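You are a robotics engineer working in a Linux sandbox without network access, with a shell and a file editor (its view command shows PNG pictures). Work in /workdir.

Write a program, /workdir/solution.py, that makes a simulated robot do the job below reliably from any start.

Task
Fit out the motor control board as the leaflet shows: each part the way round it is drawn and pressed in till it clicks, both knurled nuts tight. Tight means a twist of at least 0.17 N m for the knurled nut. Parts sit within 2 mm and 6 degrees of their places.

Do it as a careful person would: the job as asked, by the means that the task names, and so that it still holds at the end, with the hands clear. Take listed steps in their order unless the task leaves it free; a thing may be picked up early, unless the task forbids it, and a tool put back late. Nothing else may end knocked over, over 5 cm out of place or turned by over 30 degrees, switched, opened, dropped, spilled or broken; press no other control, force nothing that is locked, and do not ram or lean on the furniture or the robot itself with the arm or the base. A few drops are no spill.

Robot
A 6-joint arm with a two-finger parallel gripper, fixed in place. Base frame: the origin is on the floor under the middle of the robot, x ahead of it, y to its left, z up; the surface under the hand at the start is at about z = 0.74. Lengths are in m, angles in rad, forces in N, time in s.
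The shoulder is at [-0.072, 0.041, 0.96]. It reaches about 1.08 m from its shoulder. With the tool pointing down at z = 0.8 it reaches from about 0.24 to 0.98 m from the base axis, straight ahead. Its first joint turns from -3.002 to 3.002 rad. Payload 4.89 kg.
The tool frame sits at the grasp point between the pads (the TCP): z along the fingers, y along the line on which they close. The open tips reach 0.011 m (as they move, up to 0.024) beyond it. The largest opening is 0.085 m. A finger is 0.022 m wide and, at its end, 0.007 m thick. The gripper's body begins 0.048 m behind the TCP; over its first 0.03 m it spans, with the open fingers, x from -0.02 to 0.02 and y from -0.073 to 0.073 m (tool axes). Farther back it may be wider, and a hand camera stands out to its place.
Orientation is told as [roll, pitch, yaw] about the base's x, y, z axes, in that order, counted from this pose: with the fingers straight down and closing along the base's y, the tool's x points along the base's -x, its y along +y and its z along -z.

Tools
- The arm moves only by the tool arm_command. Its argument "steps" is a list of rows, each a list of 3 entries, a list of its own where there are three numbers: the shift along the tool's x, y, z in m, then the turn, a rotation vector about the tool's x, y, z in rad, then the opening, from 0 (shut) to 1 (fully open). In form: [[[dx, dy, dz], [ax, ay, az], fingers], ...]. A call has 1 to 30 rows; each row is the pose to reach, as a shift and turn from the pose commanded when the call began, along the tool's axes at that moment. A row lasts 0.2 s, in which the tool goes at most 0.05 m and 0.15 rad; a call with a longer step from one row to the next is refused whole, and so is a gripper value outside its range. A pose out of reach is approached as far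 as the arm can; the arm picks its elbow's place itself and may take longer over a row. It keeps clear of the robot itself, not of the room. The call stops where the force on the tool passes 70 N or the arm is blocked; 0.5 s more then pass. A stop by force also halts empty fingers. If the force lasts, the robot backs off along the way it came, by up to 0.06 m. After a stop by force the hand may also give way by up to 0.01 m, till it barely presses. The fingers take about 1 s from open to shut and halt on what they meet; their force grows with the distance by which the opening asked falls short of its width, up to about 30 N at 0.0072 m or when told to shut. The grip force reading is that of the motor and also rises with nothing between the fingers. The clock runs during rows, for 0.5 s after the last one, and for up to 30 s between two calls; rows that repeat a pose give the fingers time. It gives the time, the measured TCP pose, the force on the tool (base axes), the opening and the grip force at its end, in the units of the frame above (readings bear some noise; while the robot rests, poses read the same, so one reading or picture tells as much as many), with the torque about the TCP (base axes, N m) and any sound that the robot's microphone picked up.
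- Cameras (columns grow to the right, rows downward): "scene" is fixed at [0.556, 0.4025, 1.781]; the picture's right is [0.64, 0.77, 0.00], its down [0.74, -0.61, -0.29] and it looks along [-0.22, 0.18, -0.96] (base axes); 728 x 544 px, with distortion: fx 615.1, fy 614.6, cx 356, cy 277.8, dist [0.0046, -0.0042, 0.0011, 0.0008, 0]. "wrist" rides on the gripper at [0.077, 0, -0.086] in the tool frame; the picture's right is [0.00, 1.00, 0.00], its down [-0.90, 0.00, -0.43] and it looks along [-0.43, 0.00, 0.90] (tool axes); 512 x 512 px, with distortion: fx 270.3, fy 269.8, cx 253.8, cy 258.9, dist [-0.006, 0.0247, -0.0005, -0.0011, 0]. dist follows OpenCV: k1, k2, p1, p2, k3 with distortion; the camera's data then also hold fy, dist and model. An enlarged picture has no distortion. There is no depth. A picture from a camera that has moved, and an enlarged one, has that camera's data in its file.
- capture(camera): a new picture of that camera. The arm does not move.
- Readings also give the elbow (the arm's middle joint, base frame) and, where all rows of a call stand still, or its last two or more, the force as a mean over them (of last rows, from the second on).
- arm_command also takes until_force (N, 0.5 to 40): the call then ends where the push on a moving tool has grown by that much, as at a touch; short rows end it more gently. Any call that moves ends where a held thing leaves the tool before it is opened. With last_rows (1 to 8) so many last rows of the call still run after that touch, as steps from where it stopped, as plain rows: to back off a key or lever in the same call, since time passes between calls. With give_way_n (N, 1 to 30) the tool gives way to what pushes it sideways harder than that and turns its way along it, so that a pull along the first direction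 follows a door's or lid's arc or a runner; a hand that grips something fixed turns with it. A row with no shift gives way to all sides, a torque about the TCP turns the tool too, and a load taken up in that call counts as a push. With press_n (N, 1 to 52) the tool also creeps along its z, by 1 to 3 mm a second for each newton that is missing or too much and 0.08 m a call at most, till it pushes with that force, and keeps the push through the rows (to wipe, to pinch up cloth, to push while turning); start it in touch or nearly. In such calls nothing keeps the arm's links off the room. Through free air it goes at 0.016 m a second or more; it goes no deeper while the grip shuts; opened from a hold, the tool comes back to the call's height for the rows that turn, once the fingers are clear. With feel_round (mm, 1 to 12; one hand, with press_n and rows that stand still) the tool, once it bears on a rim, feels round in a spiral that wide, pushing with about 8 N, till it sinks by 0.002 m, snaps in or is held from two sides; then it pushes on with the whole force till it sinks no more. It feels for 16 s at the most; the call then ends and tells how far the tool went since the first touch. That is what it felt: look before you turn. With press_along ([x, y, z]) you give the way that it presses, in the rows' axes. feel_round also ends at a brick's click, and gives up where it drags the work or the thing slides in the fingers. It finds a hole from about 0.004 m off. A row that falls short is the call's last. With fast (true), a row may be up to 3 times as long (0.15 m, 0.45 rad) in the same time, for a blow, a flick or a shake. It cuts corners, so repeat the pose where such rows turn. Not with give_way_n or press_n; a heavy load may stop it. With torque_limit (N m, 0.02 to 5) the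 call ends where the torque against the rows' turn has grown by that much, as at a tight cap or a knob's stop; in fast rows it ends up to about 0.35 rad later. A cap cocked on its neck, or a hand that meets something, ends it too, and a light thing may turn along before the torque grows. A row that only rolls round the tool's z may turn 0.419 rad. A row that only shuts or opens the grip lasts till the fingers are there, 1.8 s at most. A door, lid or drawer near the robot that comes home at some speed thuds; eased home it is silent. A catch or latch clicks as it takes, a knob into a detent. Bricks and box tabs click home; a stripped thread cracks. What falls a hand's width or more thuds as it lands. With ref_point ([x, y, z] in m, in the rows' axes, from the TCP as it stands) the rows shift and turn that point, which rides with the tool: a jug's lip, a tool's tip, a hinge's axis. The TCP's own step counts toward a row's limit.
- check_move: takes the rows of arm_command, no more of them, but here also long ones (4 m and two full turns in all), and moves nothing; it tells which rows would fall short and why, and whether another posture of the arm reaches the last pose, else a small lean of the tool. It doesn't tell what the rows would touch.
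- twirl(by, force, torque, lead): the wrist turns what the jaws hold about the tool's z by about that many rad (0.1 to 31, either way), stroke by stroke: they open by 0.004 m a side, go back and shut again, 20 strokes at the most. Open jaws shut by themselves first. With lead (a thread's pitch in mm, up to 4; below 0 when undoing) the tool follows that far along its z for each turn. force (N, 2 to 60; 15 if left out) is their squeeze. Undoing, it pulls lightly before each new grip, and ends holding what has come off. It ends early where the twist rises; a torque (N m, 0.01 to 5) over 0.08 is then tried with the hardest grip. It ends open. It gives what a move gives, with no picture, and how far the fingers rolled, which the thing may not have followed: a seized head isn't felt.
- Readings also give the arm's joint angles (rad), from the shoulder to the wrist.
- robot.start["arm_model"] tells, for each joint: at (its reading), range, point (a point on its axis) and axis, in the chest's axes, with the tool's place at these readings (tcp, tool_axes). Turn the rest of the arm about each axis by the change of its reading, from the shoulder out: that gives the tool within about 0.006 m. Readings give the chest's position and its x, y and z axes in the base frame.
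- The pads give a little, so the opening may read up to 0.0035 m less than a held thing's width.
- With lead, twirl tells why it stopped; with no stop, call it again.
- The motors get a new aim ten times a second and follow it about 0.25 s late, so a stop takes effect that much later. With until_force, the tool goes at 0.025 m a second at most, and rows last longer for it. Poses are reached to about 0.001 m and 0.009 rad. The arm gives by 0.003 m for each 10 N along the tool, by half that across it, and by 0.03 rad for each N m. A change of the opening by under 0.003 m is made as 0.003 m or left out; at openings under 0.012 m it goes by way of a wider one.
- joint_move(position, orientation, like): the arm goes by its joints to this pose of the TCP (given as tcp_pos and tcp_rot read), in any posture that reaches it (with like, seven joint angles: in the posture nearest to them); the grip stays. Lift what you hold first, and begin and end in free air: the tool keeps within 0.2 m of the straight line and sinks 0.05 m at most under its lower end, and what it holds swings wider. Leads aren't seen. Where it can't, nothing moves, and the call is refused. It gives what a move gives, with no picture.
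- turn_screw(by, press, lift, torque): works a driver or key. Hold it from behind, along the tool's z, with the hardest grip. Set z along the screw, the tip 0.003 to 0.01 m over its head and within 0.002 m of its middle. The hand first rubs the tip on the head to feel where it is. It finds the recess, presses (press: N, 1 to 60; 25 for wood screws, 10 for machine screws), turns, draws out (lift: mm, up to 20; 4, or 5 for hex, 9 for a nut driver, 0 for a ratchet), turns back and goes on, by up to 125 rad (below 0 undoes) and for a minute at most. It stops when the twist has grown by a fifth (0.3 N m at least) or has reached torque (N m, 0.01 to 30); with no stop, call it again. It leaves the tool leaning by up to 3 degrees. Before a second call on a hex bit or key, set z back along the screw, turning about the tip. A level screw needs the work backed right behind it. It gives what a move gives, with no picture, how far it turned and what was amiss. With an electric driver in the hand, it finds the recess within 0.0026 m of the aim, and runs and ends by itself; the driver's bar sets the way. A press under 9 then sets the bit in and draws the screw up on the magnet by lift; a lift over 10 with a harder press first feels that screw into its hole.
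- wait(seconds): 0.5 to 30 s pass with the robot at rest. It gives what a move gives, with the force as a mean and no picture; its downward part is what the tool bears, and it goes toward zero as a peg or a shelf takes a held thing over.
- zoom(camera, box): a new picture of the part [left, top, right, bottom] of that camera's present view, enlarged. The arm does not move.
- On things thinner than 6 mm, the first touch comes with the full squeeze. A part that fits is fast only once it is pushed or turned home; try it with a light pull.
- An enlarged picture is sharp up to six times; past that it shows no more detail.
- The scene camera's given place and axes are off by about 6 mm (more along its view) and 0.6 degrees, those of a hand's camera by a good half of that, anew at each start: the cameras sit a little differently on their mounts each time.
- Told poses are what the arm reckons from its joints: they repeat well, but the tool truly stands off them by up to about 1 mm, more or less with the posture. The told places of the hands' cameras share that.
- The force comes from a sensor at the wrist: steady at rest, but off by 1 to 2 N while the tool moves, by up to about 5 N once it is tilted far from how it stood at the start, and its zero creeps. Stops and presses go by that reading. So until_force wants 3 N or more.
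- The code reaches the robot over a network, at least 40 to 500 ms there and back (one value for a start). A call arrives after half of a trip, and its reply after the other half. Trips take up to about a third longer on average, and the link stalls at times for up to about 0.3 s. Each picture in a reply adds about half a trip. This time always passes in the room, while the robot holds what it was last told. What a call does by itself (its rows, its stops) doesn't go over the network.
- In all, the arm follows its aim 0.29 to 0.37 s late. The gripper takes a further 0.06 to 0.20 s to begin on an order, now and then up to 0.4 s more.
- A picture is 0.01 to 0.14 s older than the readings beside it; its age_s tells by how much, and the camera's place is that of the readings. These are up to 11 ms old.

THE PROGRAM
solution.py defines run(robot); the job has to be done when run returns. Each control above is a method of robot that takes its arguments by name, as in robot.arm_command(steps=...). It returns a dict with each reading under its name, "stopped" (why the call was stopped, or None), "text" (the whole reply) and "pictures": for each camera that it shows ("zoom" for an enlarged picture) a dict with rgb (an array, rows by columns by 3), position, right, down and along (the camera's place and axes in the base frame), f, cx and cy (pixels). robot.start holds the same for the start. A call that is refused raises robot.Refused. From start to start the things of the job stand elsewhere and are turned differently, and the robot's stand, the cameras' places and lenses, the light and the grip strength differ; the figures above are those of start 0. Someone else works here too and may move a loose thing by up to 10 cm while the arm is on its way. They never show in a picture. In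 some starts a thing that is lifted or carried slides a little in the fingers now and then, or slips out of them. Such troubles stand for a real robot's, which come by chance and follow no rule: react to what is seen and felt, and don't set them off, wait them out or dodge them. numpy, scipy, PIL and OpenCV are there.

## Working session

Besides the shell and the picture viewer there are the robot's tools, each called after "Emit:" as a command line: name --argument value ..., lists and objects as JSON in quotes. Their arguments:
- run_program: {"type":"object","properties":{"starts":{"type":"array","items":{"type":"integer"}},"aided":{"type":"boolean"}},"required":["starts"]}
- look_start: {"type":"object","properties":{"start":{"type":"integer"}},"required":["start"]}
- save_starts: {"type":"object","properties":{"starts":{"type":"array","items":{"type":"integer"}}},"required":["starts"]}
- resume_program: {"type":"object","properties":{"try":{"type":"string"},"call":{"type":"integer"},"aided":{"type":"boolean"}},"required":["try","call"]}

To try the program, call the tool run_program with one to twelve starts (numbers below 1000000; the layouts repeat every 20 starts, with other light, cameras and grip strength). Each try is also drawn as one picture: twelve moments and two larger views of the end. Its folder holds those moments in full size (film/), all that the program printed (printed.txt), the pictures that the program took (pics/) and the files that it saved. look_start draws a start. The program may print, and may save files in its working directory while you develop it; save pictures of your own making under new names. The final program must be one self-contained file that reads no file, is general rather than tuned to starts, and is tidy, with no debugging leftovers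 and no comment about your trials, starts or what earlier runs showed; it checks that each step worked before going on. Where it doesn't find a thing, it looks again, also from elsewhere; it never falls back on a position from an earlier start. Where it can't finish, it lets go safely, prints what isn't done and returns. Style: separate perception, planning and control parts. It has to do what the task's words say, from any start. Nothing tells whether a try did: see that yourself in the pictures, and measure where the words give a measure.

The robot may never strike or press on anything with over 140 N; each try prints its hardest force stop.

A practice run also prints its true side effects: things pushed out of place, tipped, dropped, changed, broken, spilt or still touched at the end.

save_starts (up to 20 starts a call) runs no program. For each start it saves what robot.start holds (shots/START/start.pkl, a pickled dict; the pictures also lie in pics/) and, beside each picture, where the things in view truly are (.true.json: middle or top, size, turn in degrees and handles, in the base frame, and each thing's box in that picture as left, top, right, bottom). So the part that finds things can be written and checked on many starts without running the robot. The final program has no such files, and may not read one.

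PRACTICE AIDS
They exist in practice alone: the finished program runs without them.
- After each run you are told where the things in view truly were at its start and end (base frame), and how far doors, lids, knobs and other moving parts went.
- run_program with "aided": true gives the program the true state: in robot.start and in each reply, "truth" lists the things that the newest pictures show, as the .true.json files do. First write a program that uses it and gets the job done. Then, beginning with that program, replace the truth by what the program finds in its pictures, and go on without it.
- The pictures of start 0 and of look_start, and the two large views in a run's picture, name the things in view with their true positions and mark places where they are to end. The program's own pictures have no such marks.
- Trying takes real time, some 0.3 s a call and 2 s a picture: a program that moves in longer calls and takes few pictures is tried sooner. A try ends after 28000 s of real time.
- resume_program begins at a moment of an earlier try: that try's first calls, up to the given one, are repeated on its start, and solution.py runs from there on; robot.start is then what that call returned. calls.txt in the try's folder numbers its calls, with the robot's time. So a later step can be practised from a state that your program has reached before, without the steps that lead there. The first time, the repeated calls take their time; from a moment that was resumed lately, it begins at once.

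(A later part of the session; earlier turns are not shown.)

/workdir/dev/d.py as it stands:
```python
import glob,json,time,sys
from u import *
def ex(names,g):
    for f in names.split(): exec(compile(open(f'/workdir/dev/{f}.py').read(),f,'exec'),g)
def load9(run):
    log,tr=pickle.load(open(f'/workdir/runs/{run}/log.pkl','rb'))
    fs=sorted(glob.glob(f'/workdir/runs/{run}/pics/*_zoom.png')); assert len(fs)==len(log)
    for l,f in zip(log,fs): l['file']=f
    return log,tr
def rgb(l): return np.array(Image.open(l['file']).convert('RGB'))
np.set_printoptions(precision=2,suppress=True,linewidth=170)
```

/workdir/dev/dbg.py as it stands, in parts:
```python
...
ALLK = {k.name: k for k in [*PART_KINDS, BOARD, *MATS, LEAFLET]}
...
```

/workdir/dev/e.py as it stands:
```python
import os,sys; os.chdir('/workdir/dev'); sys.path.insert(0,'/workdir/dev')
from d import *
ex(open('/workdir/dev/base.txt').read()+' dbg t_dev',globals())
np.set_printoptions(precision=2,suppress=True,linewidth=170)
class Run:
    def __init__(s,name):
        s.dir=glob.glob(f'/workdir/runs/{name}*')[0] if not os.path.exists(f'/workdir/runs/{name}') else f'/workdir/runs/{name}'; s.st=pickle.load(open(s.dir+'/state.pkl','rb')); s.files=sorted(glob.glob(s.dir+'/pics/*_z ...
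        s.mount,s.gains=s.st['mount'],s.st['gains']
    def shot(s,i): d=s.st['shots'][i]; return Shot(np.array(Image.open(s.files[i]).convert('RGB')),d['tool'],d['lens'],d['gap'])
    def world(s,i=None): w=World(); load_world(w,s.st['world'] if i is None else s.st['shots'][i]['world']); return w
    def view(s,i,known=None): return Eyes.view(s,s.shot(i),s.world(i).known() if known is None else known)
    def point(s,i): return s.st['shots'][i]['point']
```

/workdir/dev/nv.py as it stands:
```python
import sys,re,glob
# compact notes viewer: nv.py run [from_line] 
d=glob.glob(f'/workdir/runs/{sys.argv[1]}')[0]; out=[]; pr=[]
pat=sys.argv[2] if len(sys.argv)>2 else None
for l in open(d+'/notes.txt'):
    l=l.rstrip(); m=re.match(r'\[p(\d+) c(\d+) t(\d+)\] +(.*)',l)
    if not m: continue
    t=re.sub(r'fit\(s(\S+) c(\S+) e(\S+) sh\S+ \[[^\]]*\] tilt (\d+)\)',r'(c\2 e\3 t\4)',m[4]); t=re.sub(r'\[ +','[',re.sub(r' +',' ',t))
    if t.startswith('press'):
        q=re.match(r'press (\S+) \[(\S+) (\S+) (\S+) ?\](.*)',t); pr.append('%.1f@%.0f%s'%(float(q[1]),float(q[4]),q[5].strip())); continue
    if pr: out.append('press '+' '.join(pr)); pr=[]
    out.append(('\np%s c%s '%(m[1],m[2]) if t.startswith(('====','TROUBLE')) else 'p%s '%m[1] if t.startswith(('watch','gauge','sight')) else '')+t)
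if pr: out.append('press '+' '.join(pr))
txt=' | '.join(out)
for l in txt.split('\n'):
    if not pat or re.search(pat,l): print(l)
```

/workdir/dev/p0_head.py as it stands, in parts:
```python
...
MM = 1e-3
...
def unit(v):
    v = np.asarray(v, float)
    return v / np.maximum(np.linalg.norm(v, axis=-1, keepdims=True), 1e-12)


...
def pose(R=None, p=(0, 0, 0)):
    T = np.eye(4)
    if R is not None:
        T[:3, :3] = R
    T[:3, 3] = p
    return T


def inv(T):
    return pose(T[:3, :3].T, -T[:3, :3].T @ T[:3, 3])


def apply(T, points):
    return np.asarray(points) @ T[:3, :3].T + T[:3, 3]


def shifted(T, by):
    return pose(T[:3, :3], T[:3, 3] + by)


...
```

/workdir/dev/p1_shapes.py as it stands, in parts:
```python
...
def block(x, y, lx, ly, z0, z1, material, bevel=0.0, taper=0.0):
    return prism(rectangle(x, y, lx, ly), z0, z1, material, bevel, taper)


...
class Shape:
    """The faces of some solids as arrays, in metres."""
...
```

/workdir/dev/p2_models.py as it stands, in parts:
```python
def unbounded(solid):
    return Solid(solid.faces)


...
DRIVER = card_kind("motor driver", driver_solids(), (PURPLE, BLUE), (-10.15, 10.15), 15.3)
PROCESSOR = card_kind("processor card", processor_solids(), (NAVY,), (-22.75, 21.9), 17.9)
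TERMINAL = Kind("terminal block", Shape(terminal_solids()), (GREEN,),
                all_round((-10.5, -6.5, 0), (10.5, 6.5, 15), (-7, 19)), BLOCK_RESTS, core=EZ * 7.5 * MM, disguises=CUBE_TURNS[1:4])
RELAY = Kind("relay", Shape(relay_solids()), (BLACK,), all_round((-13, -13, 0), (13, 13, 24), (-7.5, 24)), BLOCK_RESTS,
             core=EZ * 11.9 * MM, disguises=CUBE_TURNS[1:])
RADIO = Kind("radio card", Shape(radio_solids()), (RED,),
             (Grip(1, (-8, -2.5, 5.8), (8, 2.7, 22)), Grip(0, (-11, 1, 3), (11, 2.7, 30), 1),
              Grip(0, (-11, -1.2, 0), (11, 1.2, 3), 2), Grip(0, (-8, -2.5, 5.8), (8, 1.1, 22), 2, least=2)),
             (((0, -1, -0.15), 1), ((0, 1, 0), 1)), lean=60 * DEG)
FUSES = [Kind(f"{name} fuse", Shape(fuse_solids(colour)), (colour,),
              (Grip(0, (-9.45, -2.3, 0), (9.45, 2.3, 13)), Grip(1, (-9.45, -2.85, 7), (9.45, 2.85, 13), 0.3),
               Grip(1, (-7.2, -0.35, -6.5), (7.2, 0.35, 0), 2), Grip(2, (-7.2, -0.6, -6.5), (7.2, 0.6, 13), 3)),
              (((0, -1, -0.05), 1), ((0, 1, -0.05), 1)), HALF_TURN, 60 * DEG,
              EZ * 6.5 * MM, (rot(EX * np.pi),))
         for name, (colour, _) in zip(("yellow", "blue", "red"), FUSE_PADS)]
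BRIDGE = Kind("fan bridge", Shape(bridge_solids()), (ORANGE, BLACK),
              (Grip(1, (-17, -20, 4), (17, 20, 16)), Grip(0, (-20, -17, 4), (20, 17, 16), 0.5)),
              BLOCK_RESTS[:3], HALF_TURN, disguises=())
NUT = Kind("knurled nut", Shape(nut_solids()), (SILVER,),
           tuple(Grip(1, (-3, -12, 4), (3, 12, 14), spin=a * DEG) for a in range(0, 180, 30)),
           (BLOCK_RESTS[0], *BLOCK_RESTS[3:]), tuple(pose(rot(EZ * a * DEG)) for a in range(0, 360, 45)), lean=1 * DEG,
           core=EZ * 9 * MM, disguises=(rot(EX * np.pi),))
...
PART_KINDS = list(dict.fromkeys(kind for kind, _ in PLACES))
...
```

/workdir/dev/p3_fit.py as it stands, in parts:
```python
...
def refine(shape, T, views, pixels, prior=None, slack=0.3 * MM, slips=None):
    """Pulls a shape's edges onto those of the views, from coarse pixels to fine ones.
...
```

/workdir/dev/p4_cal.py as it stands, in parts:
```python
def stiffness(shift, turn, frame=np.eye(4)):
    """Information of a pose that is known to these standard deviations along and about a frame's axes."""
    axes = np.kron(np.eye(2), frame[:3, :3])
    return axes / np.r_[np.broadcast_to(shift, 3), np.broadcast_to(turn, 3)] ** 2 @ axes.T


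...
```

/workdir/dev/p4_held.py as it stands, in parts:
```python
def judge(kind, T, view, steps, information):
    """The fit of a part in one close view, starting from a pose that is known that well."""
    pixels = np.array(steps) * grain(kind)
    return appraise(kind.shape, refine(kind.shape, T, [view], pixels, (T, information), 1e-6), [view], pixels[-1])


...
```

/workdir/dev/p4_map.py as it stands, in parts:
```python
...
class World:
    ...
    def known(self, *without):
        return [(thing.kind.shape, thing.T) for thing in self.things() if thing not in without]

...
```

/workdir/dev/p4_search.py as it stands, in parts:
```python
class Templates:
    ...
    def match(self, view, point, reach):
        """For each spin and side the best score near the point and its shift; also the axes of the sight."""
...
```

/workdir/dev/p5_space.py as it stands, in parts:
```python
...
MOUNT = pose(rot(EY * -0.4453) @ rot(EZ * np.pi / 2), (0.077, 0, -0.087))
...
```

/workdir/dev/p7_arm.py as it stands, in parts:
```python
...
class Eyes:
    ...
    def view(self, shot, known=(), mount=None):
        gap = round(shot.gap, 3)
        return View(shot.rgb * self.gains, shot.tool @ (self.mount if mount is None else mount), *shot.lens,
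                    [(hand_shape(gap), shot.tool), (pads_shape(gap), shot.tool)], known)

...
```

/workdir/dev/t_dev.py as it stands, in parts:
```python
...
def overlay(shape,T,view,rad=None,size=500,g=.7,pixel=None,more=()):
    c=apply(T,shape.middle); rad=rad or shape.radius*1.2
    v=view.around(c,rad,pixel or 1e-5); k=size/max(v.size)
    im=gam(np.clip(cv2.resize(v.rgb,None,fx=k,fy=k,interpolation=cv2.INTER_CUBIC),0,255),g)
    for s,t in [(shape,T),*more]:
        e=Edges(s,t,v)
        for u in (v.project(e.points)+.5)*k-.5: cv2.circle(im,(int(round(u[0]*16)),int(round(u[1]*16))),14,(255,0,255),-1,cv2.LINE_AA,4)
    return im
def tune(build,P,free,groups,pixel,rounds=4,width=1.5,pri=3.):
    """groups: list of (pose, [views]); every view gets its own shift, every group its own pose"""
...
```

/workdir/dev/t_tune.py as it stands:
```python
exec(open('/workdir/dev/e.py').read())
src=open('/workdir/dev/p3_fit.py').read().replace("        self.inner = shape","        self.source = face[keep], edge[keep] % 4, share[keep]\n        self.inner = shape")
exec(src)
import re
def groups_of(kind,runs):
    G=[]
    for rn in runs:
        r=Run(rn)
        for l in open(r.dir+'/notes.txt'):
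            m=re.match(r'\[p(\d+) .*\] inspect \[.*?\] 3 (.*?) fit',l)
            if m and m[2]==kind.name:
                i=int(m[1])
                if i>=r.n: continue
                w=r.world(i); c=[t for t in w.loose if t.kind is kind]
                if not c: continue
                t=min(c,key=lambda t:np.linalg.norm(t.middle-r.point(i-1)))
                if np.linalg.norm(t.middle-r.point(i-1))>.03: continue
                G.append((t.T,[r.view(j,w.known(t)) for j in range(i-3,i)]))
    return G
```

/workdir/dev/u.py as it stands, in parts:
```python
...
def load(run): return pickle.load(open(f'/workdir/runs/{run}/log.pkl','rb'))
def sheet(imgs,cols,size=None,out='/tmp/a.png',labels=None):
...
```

```bash
cd /workdir/dev; python3 - <<'E'
exec(open('/workdir/dev/e.py').read())
import json
out=[];ms=[]
for d in sorted(glob.glob('/workdir/runs/01[34]_*')):
    if not os.path.exists(d+'/state.pkl'): continue
    st=pickle.load(open(d+'/state.pkl','rb')); n=int(d.split('start')[1])
    j=json.load(open(f'/workdir/shots/{n}/pics/000_scene.true.json')); b=[t for t in j['things'] if 'chassis' in t['name']]
    M=inv(MOUNT)@st['mount']; ms.append(M[:3,3]*1e3)
    print(n,'%.1f'%(st['world']['table']*1e3),b and b[0]['foot_top_z'],M[:3,3]*1e3,end=' | ')
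print(); print(np.mean(ms,0),np.std(ms,0))
E
grep -h graze /workdir/runs/01[67]*/notes.txt | cut -d']' -f2- | tr -s ' ' | tr '\n' ';' | cut -c1-1500
```

```text
16 740.0 [0.74, 0.803] [ 0.21 -1.64  3.53] | 5 739.6 [0.74, 0.803] [0.83 0.16 7.13] | 7 740.0 [0.74, 0.803] [ 0.67  2.68 -1.2 ] | 9 739.6 [0.74, 0.803] [ 1.91  0.51 10.37] | 1 739.8 [0.74, 0.803] [-1.27 -2.92  4.28] | 10 739.9 [0.74, 0.803] [-0.14  2.08  7.45] | 11 740.6 [0.74, 0.803] [-2.55 -1.86  1.29] | 12 739.7 [0.74, 0.803] [ 3.52 -1.25  2.1 ] | 13 740.1 [0.74, 0.803] [-2.01 -6.13 -3.46] | 14 739.7 [0.74, 0.803] [ 4.31 -1.61  4.83] | 15 740.6 [0.74, 0.803] [ 3.49 -1.17 -1.68] | 17 739.5 [0.74, 0.803] [-0.3   1.66  1.35] | 2 739.8 [0.74, 0.803] [-0.05  0.22  7.18] | 3 738.4 [0.74, 0.803] [-0.44  3.78  3.64] | 6 740.8 [0.74, 0.803] [ 0.42  0.69 -7.75] | 8 739.5 [0.74, 0.803] [ 1.77 -2.17  2.91] | 
[ 0.65 -0.44  2.62] [1.89 2.36 4.44]
 graze False [ 0. 0. -2.]; graze False [ 0. 0. -2.]; graze False [ 0. 0. -2.]; graze False [ 0. 0. -2.]; graze False [ 0. 0. -2.]; graze False [ 0. 0. -2.]; graze True [ 1.2 -0.4 -0.6]; graze False [ 0. 0. -2.]; graze False [ 0. 0. -2.]; graze False [ 0. 0. -2.]; graze False [ 0. 0. -2.]; graze False [ 0. 0. -2.]; graze False [ 0. 0. -2.]; graze False [ 0. 0. -2.]; graze False [ 0. 0. -2.]; graze False [ 0. 0. -2.];
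```

```bash
cd /workdir/dev; python3 - <<'E'
exec(open('/workdir/dev/t_tune.py').read())
runs=[os.path.basename(d) for d in sorted(glob.glob('/workdir/runs/01[3-7]_*')) if os.path.exists(d+'/notes.txt') and os.path.exists(d+'/state.pkl')]
for kind in (DRIVER,PROCESSOR,TERMINAL,RELAY,FUSES[0],RADIO,BRIDGE,NUT):
    G=groups_of(kind,runs)[:20]; rows=[]
    for T,V in G:
        Ts=[judge(kind,T,v,(2,1.5,1,1,1),stiffness(5*MM,.05)) for v in V]
        if min(f.edges for f in Ts)<.7: continue
        P=[apply(f.T,kind.shape.middle) for f in Ts]; d=[unit(p-v.eye) for p,v in zip(P,V)]
        A=sum(np.eye(3)-np.outer(x,x) for x in d); b=sum((np.eye(3)-np.outer(x,x))@p for x,p in zip(d,P)); c=np.linalg.solve(A,b)
        rows.append([np.mean([(p-c)@x for p,x in zip(P,d)]),c[2]-apply(T,kind.shape.middle)[2]])
    rows=np.array(rows)*1e3; print(kind.name,len(rows),'along',np.median(rows[:,0]).round(2),rows[:,0].std().round(2),'z vs snapped',np.median(rows[:,1]).round(2),rows[:,1].std().round(2))
E
```

```text
motor driver 20 along -0.59 0.29 z vs snapped -0.4 0.21
processor card 15 along -0.94 0.47 z vs snapped -0.66 0.57
terminal block 20 along 0.66 0.32 z vs snapped 0.37 0.17
relay 12 along 0.54 0.43 z vs snapped 0.3 0.36
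yellow fuse 5 along 0.92 0.44 z vs snapped 0.53 0.28
radio card 20 along 0.4 0.39 z vs snapped 0.16 0.35
fan bridge 12 along 0.48 0.32 z vs snapped 0.38 0.18
knurled nut 20 along 1.15 0.64 z vs snapped 1.3 0.49
```

```bash
cd /workdir/dev; python3 - <<'E'
exec(open('/workdir/dev/t_tune.py').read())
for rn in ['017_start1','017_start4','017_start7','017_start10']:
    r=Run(rn); res={}; cur=None; ns=0
    for l in open(r.dir+'/notes.txt'):
        m=re.match(r'\[p(\d+) .*?\] +(.*)',l)
        if not m: continue
        i=int(m[1])-1; t=m[2]
        if t.startswith('===='): cur=[k for k in PART_KINDS if k.name in t][0]; ns=0
        if t.startswith('sight') and i<r.n:
            ns+=1
            w=r.world(i); th=min([x for x in w.loose if x.kind is cur],key=lambda x:np.linalg.norm(x.middle-r.point(i)))
            v=r.view(i,w.known(th)); f=judge(cur,th.T,v,(3,2,1.5,1,1,1),stiffness(5*MM,.02))
            if f.edges<.75: continue
            low=apply(f.T,cur.shape.corners)[:,2].min()-w.table; rise=min((low,low-8*MM),key=abs)
            if abs(rise)<2.5*MM: res.setdefault((cur.name,ns),[]).append((rise*1e3,np.linalg.norm(v.eye-th.middle)*1e3))
        mm=re.match(r'inspect \[.*?\] 3 (.*?) fit',t)
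        if mm and i+1<r.n:
            k=ALLK[mm[1]]; w=r.world(i+1); th=min([x for x in w.loose if x.kind is k],key=lambda x:np.linalg.norm(x.middle-r.point(i)))
            for j in (i-2,i-1,i):
                v=r.view(j,w.known(th)); f=judge(k,th.T,v,(3,2,1.5,1,1,1),stiffness(5*MM,.02))
                low=apply(f.T,k.shape.corners)[:,2].min()-w.table; rise=min((low,low-8*MM),key=abs)
                if abs(rise)<2.5*MM and f.edges>.75: res.setdefault((k.name,0),[]).append((rise*1e3,np.linalg.norm(v.eye-th.middle)*1e3))
    print(rn,'; '.join('%s/%d n%d z%.2f±%.2f d%.0f'%(k[0][:6],k[1],len(v),np.median(np.array(v)[:,0]),np.std(np.array(v)[:,0]),np.mean(np.array(v)[:,1])) for k,v in sorted(res.items())))
E
```

```text
017_start1 motor /1 n9 z0.91±0.59 d167; motor /2 n9 z0.51±0.50 d140; radio /0 n3 z0.29±0.06 d202; radio /1 n2 z1.46±0.90 d166; radio /2 n2 z1.24±1.22 d137; termin/1 n8 z0.01±0.29 d184; termin/2 n8 z-0.56±0.24 d143
017_start4 motor /1 n11 z1.29±0.28 d169; motor /2 n11 z0.78±0.24 d139; proces/0 n3 z1.01±0.31 d190; proces/1 n2 z1.14±0.00 d183; proces/2 n2 z0.97±0.09 d143; radio /1 n1 z2.44±0.00 d179; termin/0 n3 z0.15±0.28 d190; termin/1 n9 z0.27±0.41 d175; termin/2 n9 z-0.00±0.37 d139
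017_start7 motor /0 n12 z1.08±0.34 d190; motor /1 n12 z0.97±0.39 d178; motor /2 n12 z0.82±0.29 d145; proces/0 n6 z0.86±0.26 d190; proces/1 n4 z1.13±0.27 d178; proces/2 n3 z0.69±0.36 d144; radio /0 n1 z2.20±0.00 d189; radio /1 n1 z2.37±0.00 d182; radio /2 n1 z2.33±0.00 d142; termin/1 n7 z0.59±0.92 d184; termin/2 n7 z-0.02±0.36 d146
017_start10 motor /0 n9 z1.08±0.27 d191; motor /1 n14 z1.17±0.40 d168; motor /2 n13 z0.85±0.21 d136; proces/1 n2 z0.78±0.11 d162; proces/2 n2 z0.47±0.11 d133; radio /0 n9 z0.83±0.72 d197; radio /1 n3 z1.22±0.44 d182; radio /2 n3 z0.72±0.81 d140; termin/0 n3 z-0.11±0.40 d194; termin/1 n9 z0.45±0.35 d172; termin/2 n9 z-0.28±0.55 d136
```

```bash
cd /workdir/dev; for r in 016_start1 016_start4 016_start7 016_start9 017_start1 017_start4 017_start10; do echo "== $r"; python3 nv.py $r | grep -B1 "TROUBLE" | grep -v '^--' | sed -E 's/(steady|fixture|slid) \([^)]*\)( \[[^]]*\])?( \|)?//g; s/p[0-9]+ watch \[[^]]*\] \[[^]]*\] \|//g; s/press [^|]* ([^ |]+ [^ |]+) \|/press..\1 |/g' | tr -s ' ' | cut -c1-330 | if [ ${r:0:3} = 016 ]; then grep -c TROUBLE; else cat; fi; done
```

```text
== 016_start1
1
== 016_start4
1
== 016_start7
3
== 016_start9
12
== 017_start1
p87 c460 ==== 8 radio card lean 0 0 left -1 True 5.20 15.20 0.28 | p88 sight (c1.34 e0.91 t0) [0.2 0.2 -0.2] 0.13 -6.21 | p89 sight (c1.46 e0.89 t0) [-0. -0.3 -0.1] 0.40 -5.80 | gripped 5.30 5.20 [0.7 -0.2 0.2] | press..6.3@9 6.3@11 | press..5.8@10 5.8@12 | press..5.8@9 5.8@12 | press..5.7@10 5.7@11 | press..6.1@9 6.0@11 | 
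p100 c548 TROUBLE the socket was not found | down True 0.08 [0.1 0.1 0.4] | inspect [478. 395.7 757.8] 3 radio card (c2.81 e0.83 t95) | 
p116 c653 ==== 9 processor card lean -0 0 left -1 True 12.00 22.00 0.49 | p117 sight (c1.70 e0.74 t1) [-0.8 0.8 0.4] 0.73 -3.53 | 
p117 c657 TROUBLE the part does not lie as it did | inspect [715.7 625.8 762.2] 3 processor card (c1.05 e0.70 t0) | 
== 017_start4
p70 c404 ==== 4 terminal block lean 50 -40 left 0 False 21.00 31.00 8.27 | p71 sight (c-2.30 e0.00 t90) [-1.5 0.7 0. ] 0.64 0.09 | 
p71 c408 TROUBLE the part does not lie as it did | nothing at [829.8 431.2 755. ] | inspect [872. 441.3 755.4] 3 terminal block (c2.81 e0.96 t90) | 
p128 c681 ==== 9 processor card lean -20 -20 left -1 True 12.00 22.00 2.85 | p129 sight (c1.42 e0.70 t0) [-0.4 0.2 0.4] 0.17 -2.70 | 
p129 c685 TROUBLE the part does not lie as it did | inspect [866.2 575.4 762.9] 3 processor card (c1.40 e0.73 t0) | 
p132 c691 ==== 9 processor card lean -20 -20 left -1 True 12.00 22.00 4.35 | p133 sight (c1.42 e0.69 t0) [-0.8 -0.2 -0.2] 0.19 -2.61 | 
p133 c695 TROUBLE the part does not lie as it did | inspect [866.3 575.3 763.3] 3 processor card (c1.47 e0.75 t0) | 
p136 c701 ==== 9 processor card lean -20 -20 left -1 True 12.00 22.00 5.85 | p137 sight (c1.44 e0.70 t0) [-0.6 0.2 0.1] 0.17 -2.63 | 
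p137 c705 TROUBLE the part does not lie as it did | inspect [866.3 575.2 763.3] 3 processor card (c1.43 e0.72 t0) | 
p144 c731 ==== 9 processor card lean -0 -0 left -1 True 12.00 22.00 0.45 | p145 sight (c2.01 e0.80 t0) [0.2 0.2 0.8] 0.18 -3.99 | p146 sight (c1.87 e0.81 t0) [0.4 -0.4 0.2] 0.21 -3.54 | gripped 12.00 12.00 [-0.1 0.4 0.3] | press..5.5@10 5.5@13 | press..6.6@9 6.6@12 | press..5.4@10 5.3@12 | press..6.4@11 6.0@12 | press..2.5@28 2.
p158 c837 TROUBLE the socket was not found | down True 3.14 [0.2 0. 0. ] | inspect [558.2 237.5 751.4] 3 processor card (c1.84 e0.80 t0) | 
== 017_start10
p8 c39 ==== 0 motor driver lean 0 -0 left -1 True 12.00 22.00 0.45 | p9 sight (c2.21 e0.90 t0) [2.6 -2.2 0.5] 0.39 -3.45 | 
p9 c43 TROUBLE the part has shifted | inspect [317.8 525. 751.4] 3 motor driver (c2.14 e0.93 t0) | 
p12 c51 ==== 0 motor driver lean -0 0 left -1 True 12.00 22.00 0.56 | p13 sight (c2.12 e0.90 t0) [0.5 0.2 0.7] 0.10 -3.68 | p14 sight (c2.19 e0.95 t0) [0.2 0.2 0.2] 0.15 -3.37 | gripped 12.00 12.00 [-0.1 -0. -0.4] | 
p15 c60 TROUBLE the part slipped from the fingers | inspect [310.7 542.4 754.9] 3 motor driver (c2.12 e0.93 t0) | 
p43 c190 ==== 2 motor driver lean 48 -50 left 0 False 12.00 22.00 9.81 | p44 sight (c1.78 e0.87 t98) [0.8 -0.2 1.2] 0.40 -1.89 | p45 sight (c1.42 e0.68 t98) [-0. 0.1 0.1] 0.34 -3.12 | 
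p45 c197 TROUBLE the part does not lie as it did | inspect [316. 527. 748.6] 3 motor driver (c2.53 e0.95 t98) | 
p76 c340 ==== 4 terminal block lean 0 0 left -1 True 21.00 31.00 0.59 | p77 sight (c2.73 e1.00 t1) [-0.2 -0.4 0.4] 0.71 -5.11 | p78 sight (c2.64 e0.93 t1) [0.1 0.1 -0.3] 1.58 -4.77 | gripped 20.80 21.00 [-0.1 0. -0.7] | 
p80 c352 TROUBLE the part slipped from the fingers | inspect [245.2 718.8 754.9] 3 terminal block (c1.61 e0.96 t52) | 
p100 c443 ==== 6 terminal block lean 50 -40 left 0 False 21.00 31.00 9.08 | p101 sight (c2.96 e1.00 t91) [0.3 -0.6 0.3] 0.54 -0.19 | p102 sight (c2.88 e0.99 t91) [0.1 -0.3 -0.1] 0.56 -2.49 | gripped 20.80 21.00 [-0.2 -1.3 -1.3] | 
p103 c452 TROUBLE the part slipped from the fingers | inspect [298.2 516.1 754.9] 3 terminal block (c2.71 e0.95 t90) | 
p127 c564 ==== 8 radio card lean 0 0 left -1 True 5.20 15.20 0.27 | p128 sight (c1.30 e0.93 t0) [-0.1 0.1 -0.2] 0.20 -5.38 | p129 sight (c1.26 e0.89 t0) [-0.3 0. -0.1] 0.08 -6.13 | gripped 5.30 5.20 [0. 0.1 -0.5] | 
p129 c571 TROUBLE the part slipped from the fingers | inspect [125.7 758.9 754.9] 3 radio card (c2.22 e0.82 t17) | 
p133 c581 ==== 8 radio card lean -17 -0 left -1 True 5.20 15.20 0.78 | p134 sight (c1.83 e0.96 t17) [0.1 0.3 0. ] 0.16 -6.81 | p135 sight (c1.38 e0.95 t17) [0.2 -0.1 -0.1] 0.30 -5.90 | gripped 5.30 5.20 [-0.6 1.3 -0.3] | press..6.8@10 6.8@12 | press..7.2@10 7.2@11 | press..6.3@9 6.3@11 | press..8.0@9 8.0@11 | press..7.9@11 7.8@1
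p146 c671 TROUBLE the socket was not found | down True 2.17 [-0.2 0.4 0.5] | inspect [315.2 527.1 757.9] 3 radio card (c2.78 e0.81 t95) | 
p149 c686 ==== 8 radio card lean 50 -45 left 0 True 22.00 32.00 12.99 | p150 sight (c2.77 e0.97 t96) [-0.6 -0.8 0.9] 0.33 -6.54 | p151 sight (c2.75 e0.94 t96) [0.2 0.1 0.2] 0.50 -5.98 | gripped 22.00 22.00 [1.3 0.4 -1.6] | press -1.4@2 | p157 gauge (c2.76 e0.75 t2) [0.8 -2.4 -0. ] | 
p157 c712 TROUBLE the radio card is not home | inspect [125.6 763.5 769.5] 3 radio card (c1.74 e0.82 t0) | 
p160 c719 ==== 8 radio card lean -10 -10 left -1 True 5.20 15.20 0.96 | p161 sight (c1.28 e0.91 t0) [-0.3 -0.2 -0. ] 0.14 -5.47 | p162 sight (c1.18 e0.88 t0) [0.2 0.2 0.2] 0.27 -5.61 | gripped 5.30 5.20 [-0.1 1.2 -0.8] | press..7.1@11 7.1@14 | press..6.7@11 6.7@14 | press..6.9@10 6.9@14 | press..6.6@10 6.6@12 | press..6.5@10 6.5
p173 c818 TROUBLE the socket was not found | down True 1.11 [0. 0.1 0.8] | inspect [315.2 527.1 759.1] 3 radio card (c2.76 e0.84 t95) | 
p184 c864 ==== 8 radio card lean 10 10 left -1 True 5.20 15.20 1.36 | p185 sight (c1.81 e0.95 t1) [-0.3 3.8 0.4] 0.78 -5.91 | 
p185 c868 TROUBLE the part has shifted | inspect [124.7 767.7 768.2] 3 radio card (c2.27 e0.84 t0) | 
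p188 c874 ==== 8 radio card lean 0 0 left -1 True 22.00 32.00 1.65 | p189 sight (c0.89 e0.83 t0) [-0.1 0.4 0. ] 0.24 -4.86 | p190 sight (c0.64 e0.74 t0) [0.1 0.1 -0. ] 0.26 -2.89 | 
p190 c881 TROUBLE the part does not lie as it did | inspect [124.7 767.9 768.9] 3 radio card (c1.75 e0.81 t0) | 
```

```bash
cd /workdir/dev; for r in 016_start1 016_start4 016_start7 016_start9 017_start1 017_start4 017_start10; do echo "== $r"; python3 nv.py $r "==== (9|1[0-6]) .*left -1" | grep -oE "==== [0-9]+ [a-z]+|press [^|]*|gauge [^|]*" | tr '\n' '|' | sed 's/====/\n/g' | cut -c1-1100; done; python3 nv.py 017_start1 "==== [4-7] .*left -1" | grep -oE "press [^|]*|gauge [^|]*" | cut -c1-250
```

```text
== 016_start1

 10 yellow|press 7.7@0 7.6@2 6.9@4 6.9@6 6.4@9 5.6@10 5.2@12 5.0@13 4.1@15 1.0@11snap |gauge (c0.50 e0.88 t0) [0.8 0.1 8.7] 0.23 |press -0.6@0 -0.7@2 -0.8@7 -0.6@9 -0.6@11 -0.7@13 -0.8@15 -0.9@19 -1.0@22 -1.1@24 -1.1@26 -1.1@28 -1.5@33 -1.7@35 |gauge (c1.55 e0.98 t2) [0.1 0.3 0.1] 1.72 |
== 016_start4

 10 yellow|
 10 yellow|press 6.2@0 6.1@2 5.2@4 5.1@6 5.2@8 4.9@10 4.8@12 3.3@12 3.0@14 2.7@16 -0.6@12snap |gauge (c2.71 e1.00 t2) [-0.1 0.1 -0.2] 1.57 |
 11 blue|press 4.6@1 4.2@3 3.8@5 3.8@6 3.1@8 3.0@11 2.8@13 1.5@13 1.0@14 0.9@15 -2.4@13snap |gauge (c0.43 e0.90 t5) [0.3 -1. 30.1] 4.55 |press -0.5@1 -0.5@3 -0.6@6 -0.7@8 -0.8@10 -0.8@12 -0.8@14 -0.8@17 -0.9@19 -0.8@21 -0.9@22 -0.9@26 -1.1@28 -1.1@29 -1.1@31 -1.1@34 -1.1@36 -1.1@38 -1.1@40 -1.1@43 -1.1@45 -1.2@47 |gauge (c1.40 e0.96 t1) [0.2 0. 0.5] 1.09 |
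 12 red|press 6.5@0 5.8@3 5.5@4 5.4@6 5.3@8 4.9@10 4.1@10 3.5@12 3.0@14 2.9@15 -0.4@11snap |gauge (c2.72 e0.98 t1) [-0.1 -0.1 -0.3] 1.14|
== 016_start7

 10 yellow|press 5.5@1 5.6@3 5.2@6 5.1@7 4.8@8 4.2@11 3.1@12 2.9@13 2.6@14 -0.8@11snap |gauge (c0.60 e0.91 t8) [-0.1 -1.9 30. ] 7.52 |
== 016_start9

 10 yellow|press 5.8@0 5.9@2 5.4@5 5.3@6 4.7@9 4.6@10 3.6@11 3.1@13 3.0@14 -0.3@11snap |gauge (c2.86 e1.00 t2) [-0. -0.1 -0.1] 2.23 |
 11 blue|
 11 blue|
 11 blue|
 11 blue|
 11 blue|
 11 blue|
== 017_start1

 9 processor|
 9 processor|press 7.2@-0 7.2@3 6.7@6 6.7@9 6.4@11 6.1@12 5.4@14 4.5@14 3.8@16 3.3@16 2.5@18 2.5@22 2.1@23 1.7@25 0.9@26 0.7@27 0.6@30 -0.7@31 |gauge (c1.31 e0.73 t8) [0.5 -0.1 3.3] |gauge (c1.72 e0.76 t7) [0.4 -0.2 3.2] |press 2.8@-0 2.8@2 2.7@6 2.7@9 2.7@11 2.6@13 2.6@17 2.5@19 2.5@21 2.5@24 2.4@27 2.4@29 2.4@32 2.4@34 2.3@38 2.3@40 2.1@42 1.9@44 -0.6@46snap |gauge (c1.69 e0.87 t0) [-0.1 -0.9 1.1]|
== 017_start4

 9 processor|
 9 processor|
 9 processor|
 9 processor|press 6.1@0 6.1@3 5.7@6 5.6@6 5.5@10 5.5@13 |press 6.7@1 6.7@3 6.7@5 6.6@9 6.6@12 |press 5.8@-0 5.8@2 5.8@4 5.4@7 5.4@10 5.3@12 |press 6.6@-0 6.5@2 6.5@4 6.5@9 6.4@11 6.0@12 |press 6.5@1 6.4@3 6.4@7 6.3@9 5.0@9 4.3@10 2.6@11 2.6@12 2.6@16 2.6@18 2.5@20 2.5@22 2.5@26 2.5@28 2.3@30 |gauge (c1.69 e0.81 t8) [-3. -0.1 3. ] |
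 9 processor|press 6.5@0 6.5@3 6.1@4 5.9@6 5.6@9 5.6@12 4.1@12 4.1@13 3.5@16 0.6@13snap |gauge (c1.48 e0.83 t0) [0.1 0.8 1.6] |press 0.1@1 0.1@3 0.1@5 -0.0@9 -0.0@11 -0.2@13 -0.4@15 -0.5@19 -0.6@22 -0.7@24 -0.7@25 -0.9@27 -1.0@30 -1.2@33 -1.3@36 -1.3@37 -1.3@41 -1.4@43 -1.4@45 |gauge (c1.63 e0.89 t0) [0.1 -0.9 0.9]|
== 017_start10

 9 processor|press 6.7@-0 6.7@2 6.2@5 6.1@8 6.1@10 5.9@13 5.8@16 5.7@18 5.5@20 5.3@21 4.7@23 0.7@19snap |gauge (c1.86 e0.79 t1) [-0.4 0.1 1. ]|
press 1.0@0 0.8@2 0.8@4 0.6@8 0.6@10 0.5@12 0.4@14 -0.5@14snap 
gauge (c1.11 e0.98 t1) [0.2 -0.1 0.7] 
press 7.6@0 7.5@2 7.4@5 7.1@8 2.5@3 2.5@3 2.4@5 2.3@9 2.2@11 2.2@12 2.1@14 1.1@17snap 
gauge (c1.26 e0.99 t0) [0.3 0. 0.9] 
press 6.7@0 5.5@1 3.7@0 2.5@-0 2.2@2 2.1@4 2.0@6 2.0@9 1.9@13 1.8@15 0.8@15snap 
gauge (c1.27 e0.98 t0) [0.6 0.1 1.3] 
press 0.4@0 0.4@2 0.4@5 0.3@9 0.3@10 0.3@12 0.3@16 0.3@19 0.2@21 0.2@23 0.2@26 0.2@28 0.1@31 0.1@34 0.1@37 0.1@38 0.1@40 0.0@44 0.0@46 
gauge (c1.22 e0.96 t1) [0.2 -0.2 0.6] 
press 2.3@0 2.3@2 2.3@5 2.2@8 2.1@11 2.1@12 2.0@15 1.0@17snap 
gauge (c1.23 e0.96 t0) [0.4 0.1 1. ] 
```

```bash
cd /workdir/dev; python3 - <<'E'
exec(open('/workdir/dev/t_tune.py').read())
import json
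tl=[]
for n in range(20):
    f=f'/workdir/shots/{n}/pics/000_scene.true.json'
    if os.path.exists(f): tl+=[(n,t['tilt'],t['size']) for t in json.load(open(f))['things'] if 'radio' in t['name']]
print([(a,b) for a,b,c in tl], tl[0][2])
runs=[os.path.basename(d) for d in sorted(glob.glob('/workdir/runs/01[3-7]_*')) if os.path.exists(d+'/notes.txt') and os.path.exists(d+'/state.pkl')]
G=[(T@pose(p=(0,1.93*MM,0)),V) for T,V in groups_of(RADIO,runs)]
P=dict(hl=21.9,hw=5,hy=0,h0=0,hz=3,L=21.9,t=1.62,top=29.9,cl=16,cy=-4.45,c0=5.8,c1=21.9,span=17.8,pin=6,py=0)
def build(P): return [unbounded(block(x,P['py'],.64,.64,-P['pin'],P['h0'],GOLD)) for x in np.linspace(-P['span']/2,P['span']/2,8)]+[block(0,P['hy'],P['hl'],P['hw'],P['h0'],P['hz'],BLACK),block(0,0,P['L'],P['t'],P['hz'],P['top'],RED,.2),block(0,(P['cy']-P['t']/2)/2,P['cl'],-P['cy']-P['t']/2,P['c0'],P['c1'],METAL,.4)]
S=Shape(build(P)); G=[(refine(S,T,V,np.array([.5,.35,.25,.15])*MM).T,V) for T,V in G]
P,st=tune(build,P,[k for k in P if k!='hz'],G,0.15*MM,rounds=5,pri=1.)
S=Shape(build(P))
print([tuple((-s[0][2,:3]).round(2)) for s in st])
ims=[overlay(S,shifted(s[0],s[1][0]),g[1][0],size=330) for s,g in list(zip(st,G))[::3]][:8]
sheet(ims,4)
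E
```

```text
[(0, 0), (1, 0), (2, 0), (3, 0), (4, 0), (5, 0), (6, 0), (7, 0), (8, 0), (9, 0), (10, 0), (11, 0), (12, 0), (13, 0), (14, 0), (15, 0), (16, 0), (17, 0), (18, 0), (19, 0)] [0.022, 0.007, 0.036]
hl=21.87 hw=5.68 hy=-0.24 h0=-0.04 L=21.91 t=1.62 top=29.87 cl=15.98 cy=-4.39 c0=5.73 c1=21.81 span=17.97 pin=6.05 py=0.17
[(np.float64(0.0), np.float64(0.0), np.float64(-1.0)), (np.float64(0.0), np.float64(0.0), np.float64(-1.0)), (np.float64(0.0), np.float64(-0.0), np.float64(-1.0)), (np.float64(-0.0), np.float64(-0.0), np.float64(-1.0)), (np.float64(0.0), np.float64(-0.0), np.float64(-1.0)), (np.float64(0.0), np.float64(-0.0), np.float64(-1.0)), (np.float64(-0.0), np.float64(-0.0), np.float64(-1.0)), (np.float64(0.0), np.float64(0.0), np.float64(-1.0)), (np.float64(-0.0), np.float64(-0.0), np.float64(-1.0)), (np.float64(-0.0), np.float64(0.0), np.float64(-1.0)), (np.float64(0.0), np.float64(-0.0), np.float64(-1.0)), (np.float64(0.0), np.float64(-0.0), np.float64(-1.0)), (np.float64(0.0), np.float64(-1.0), np.float64(0.0)), (np.float64(0.0), np.float64(-0.3), np.float64(-0.96)), (np.float64(-0.0), np.float64(-1.0), np.float64(-0.0)), (np.float64(-0.0), np.float64(0.0), np.float64(-1.0)), (np.float64(-0.0), np.float64(-1.0), np.float64(-0.0)), (np.float64(-0.0), np.float64(-0.0), np.float64(-1.0)), (np.float64(-0.0), np.float64(-0.0), np.float64(-1.0)), (np.float64(-0.0), np.float64(-0.0), np.float64(-1.0))]
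```

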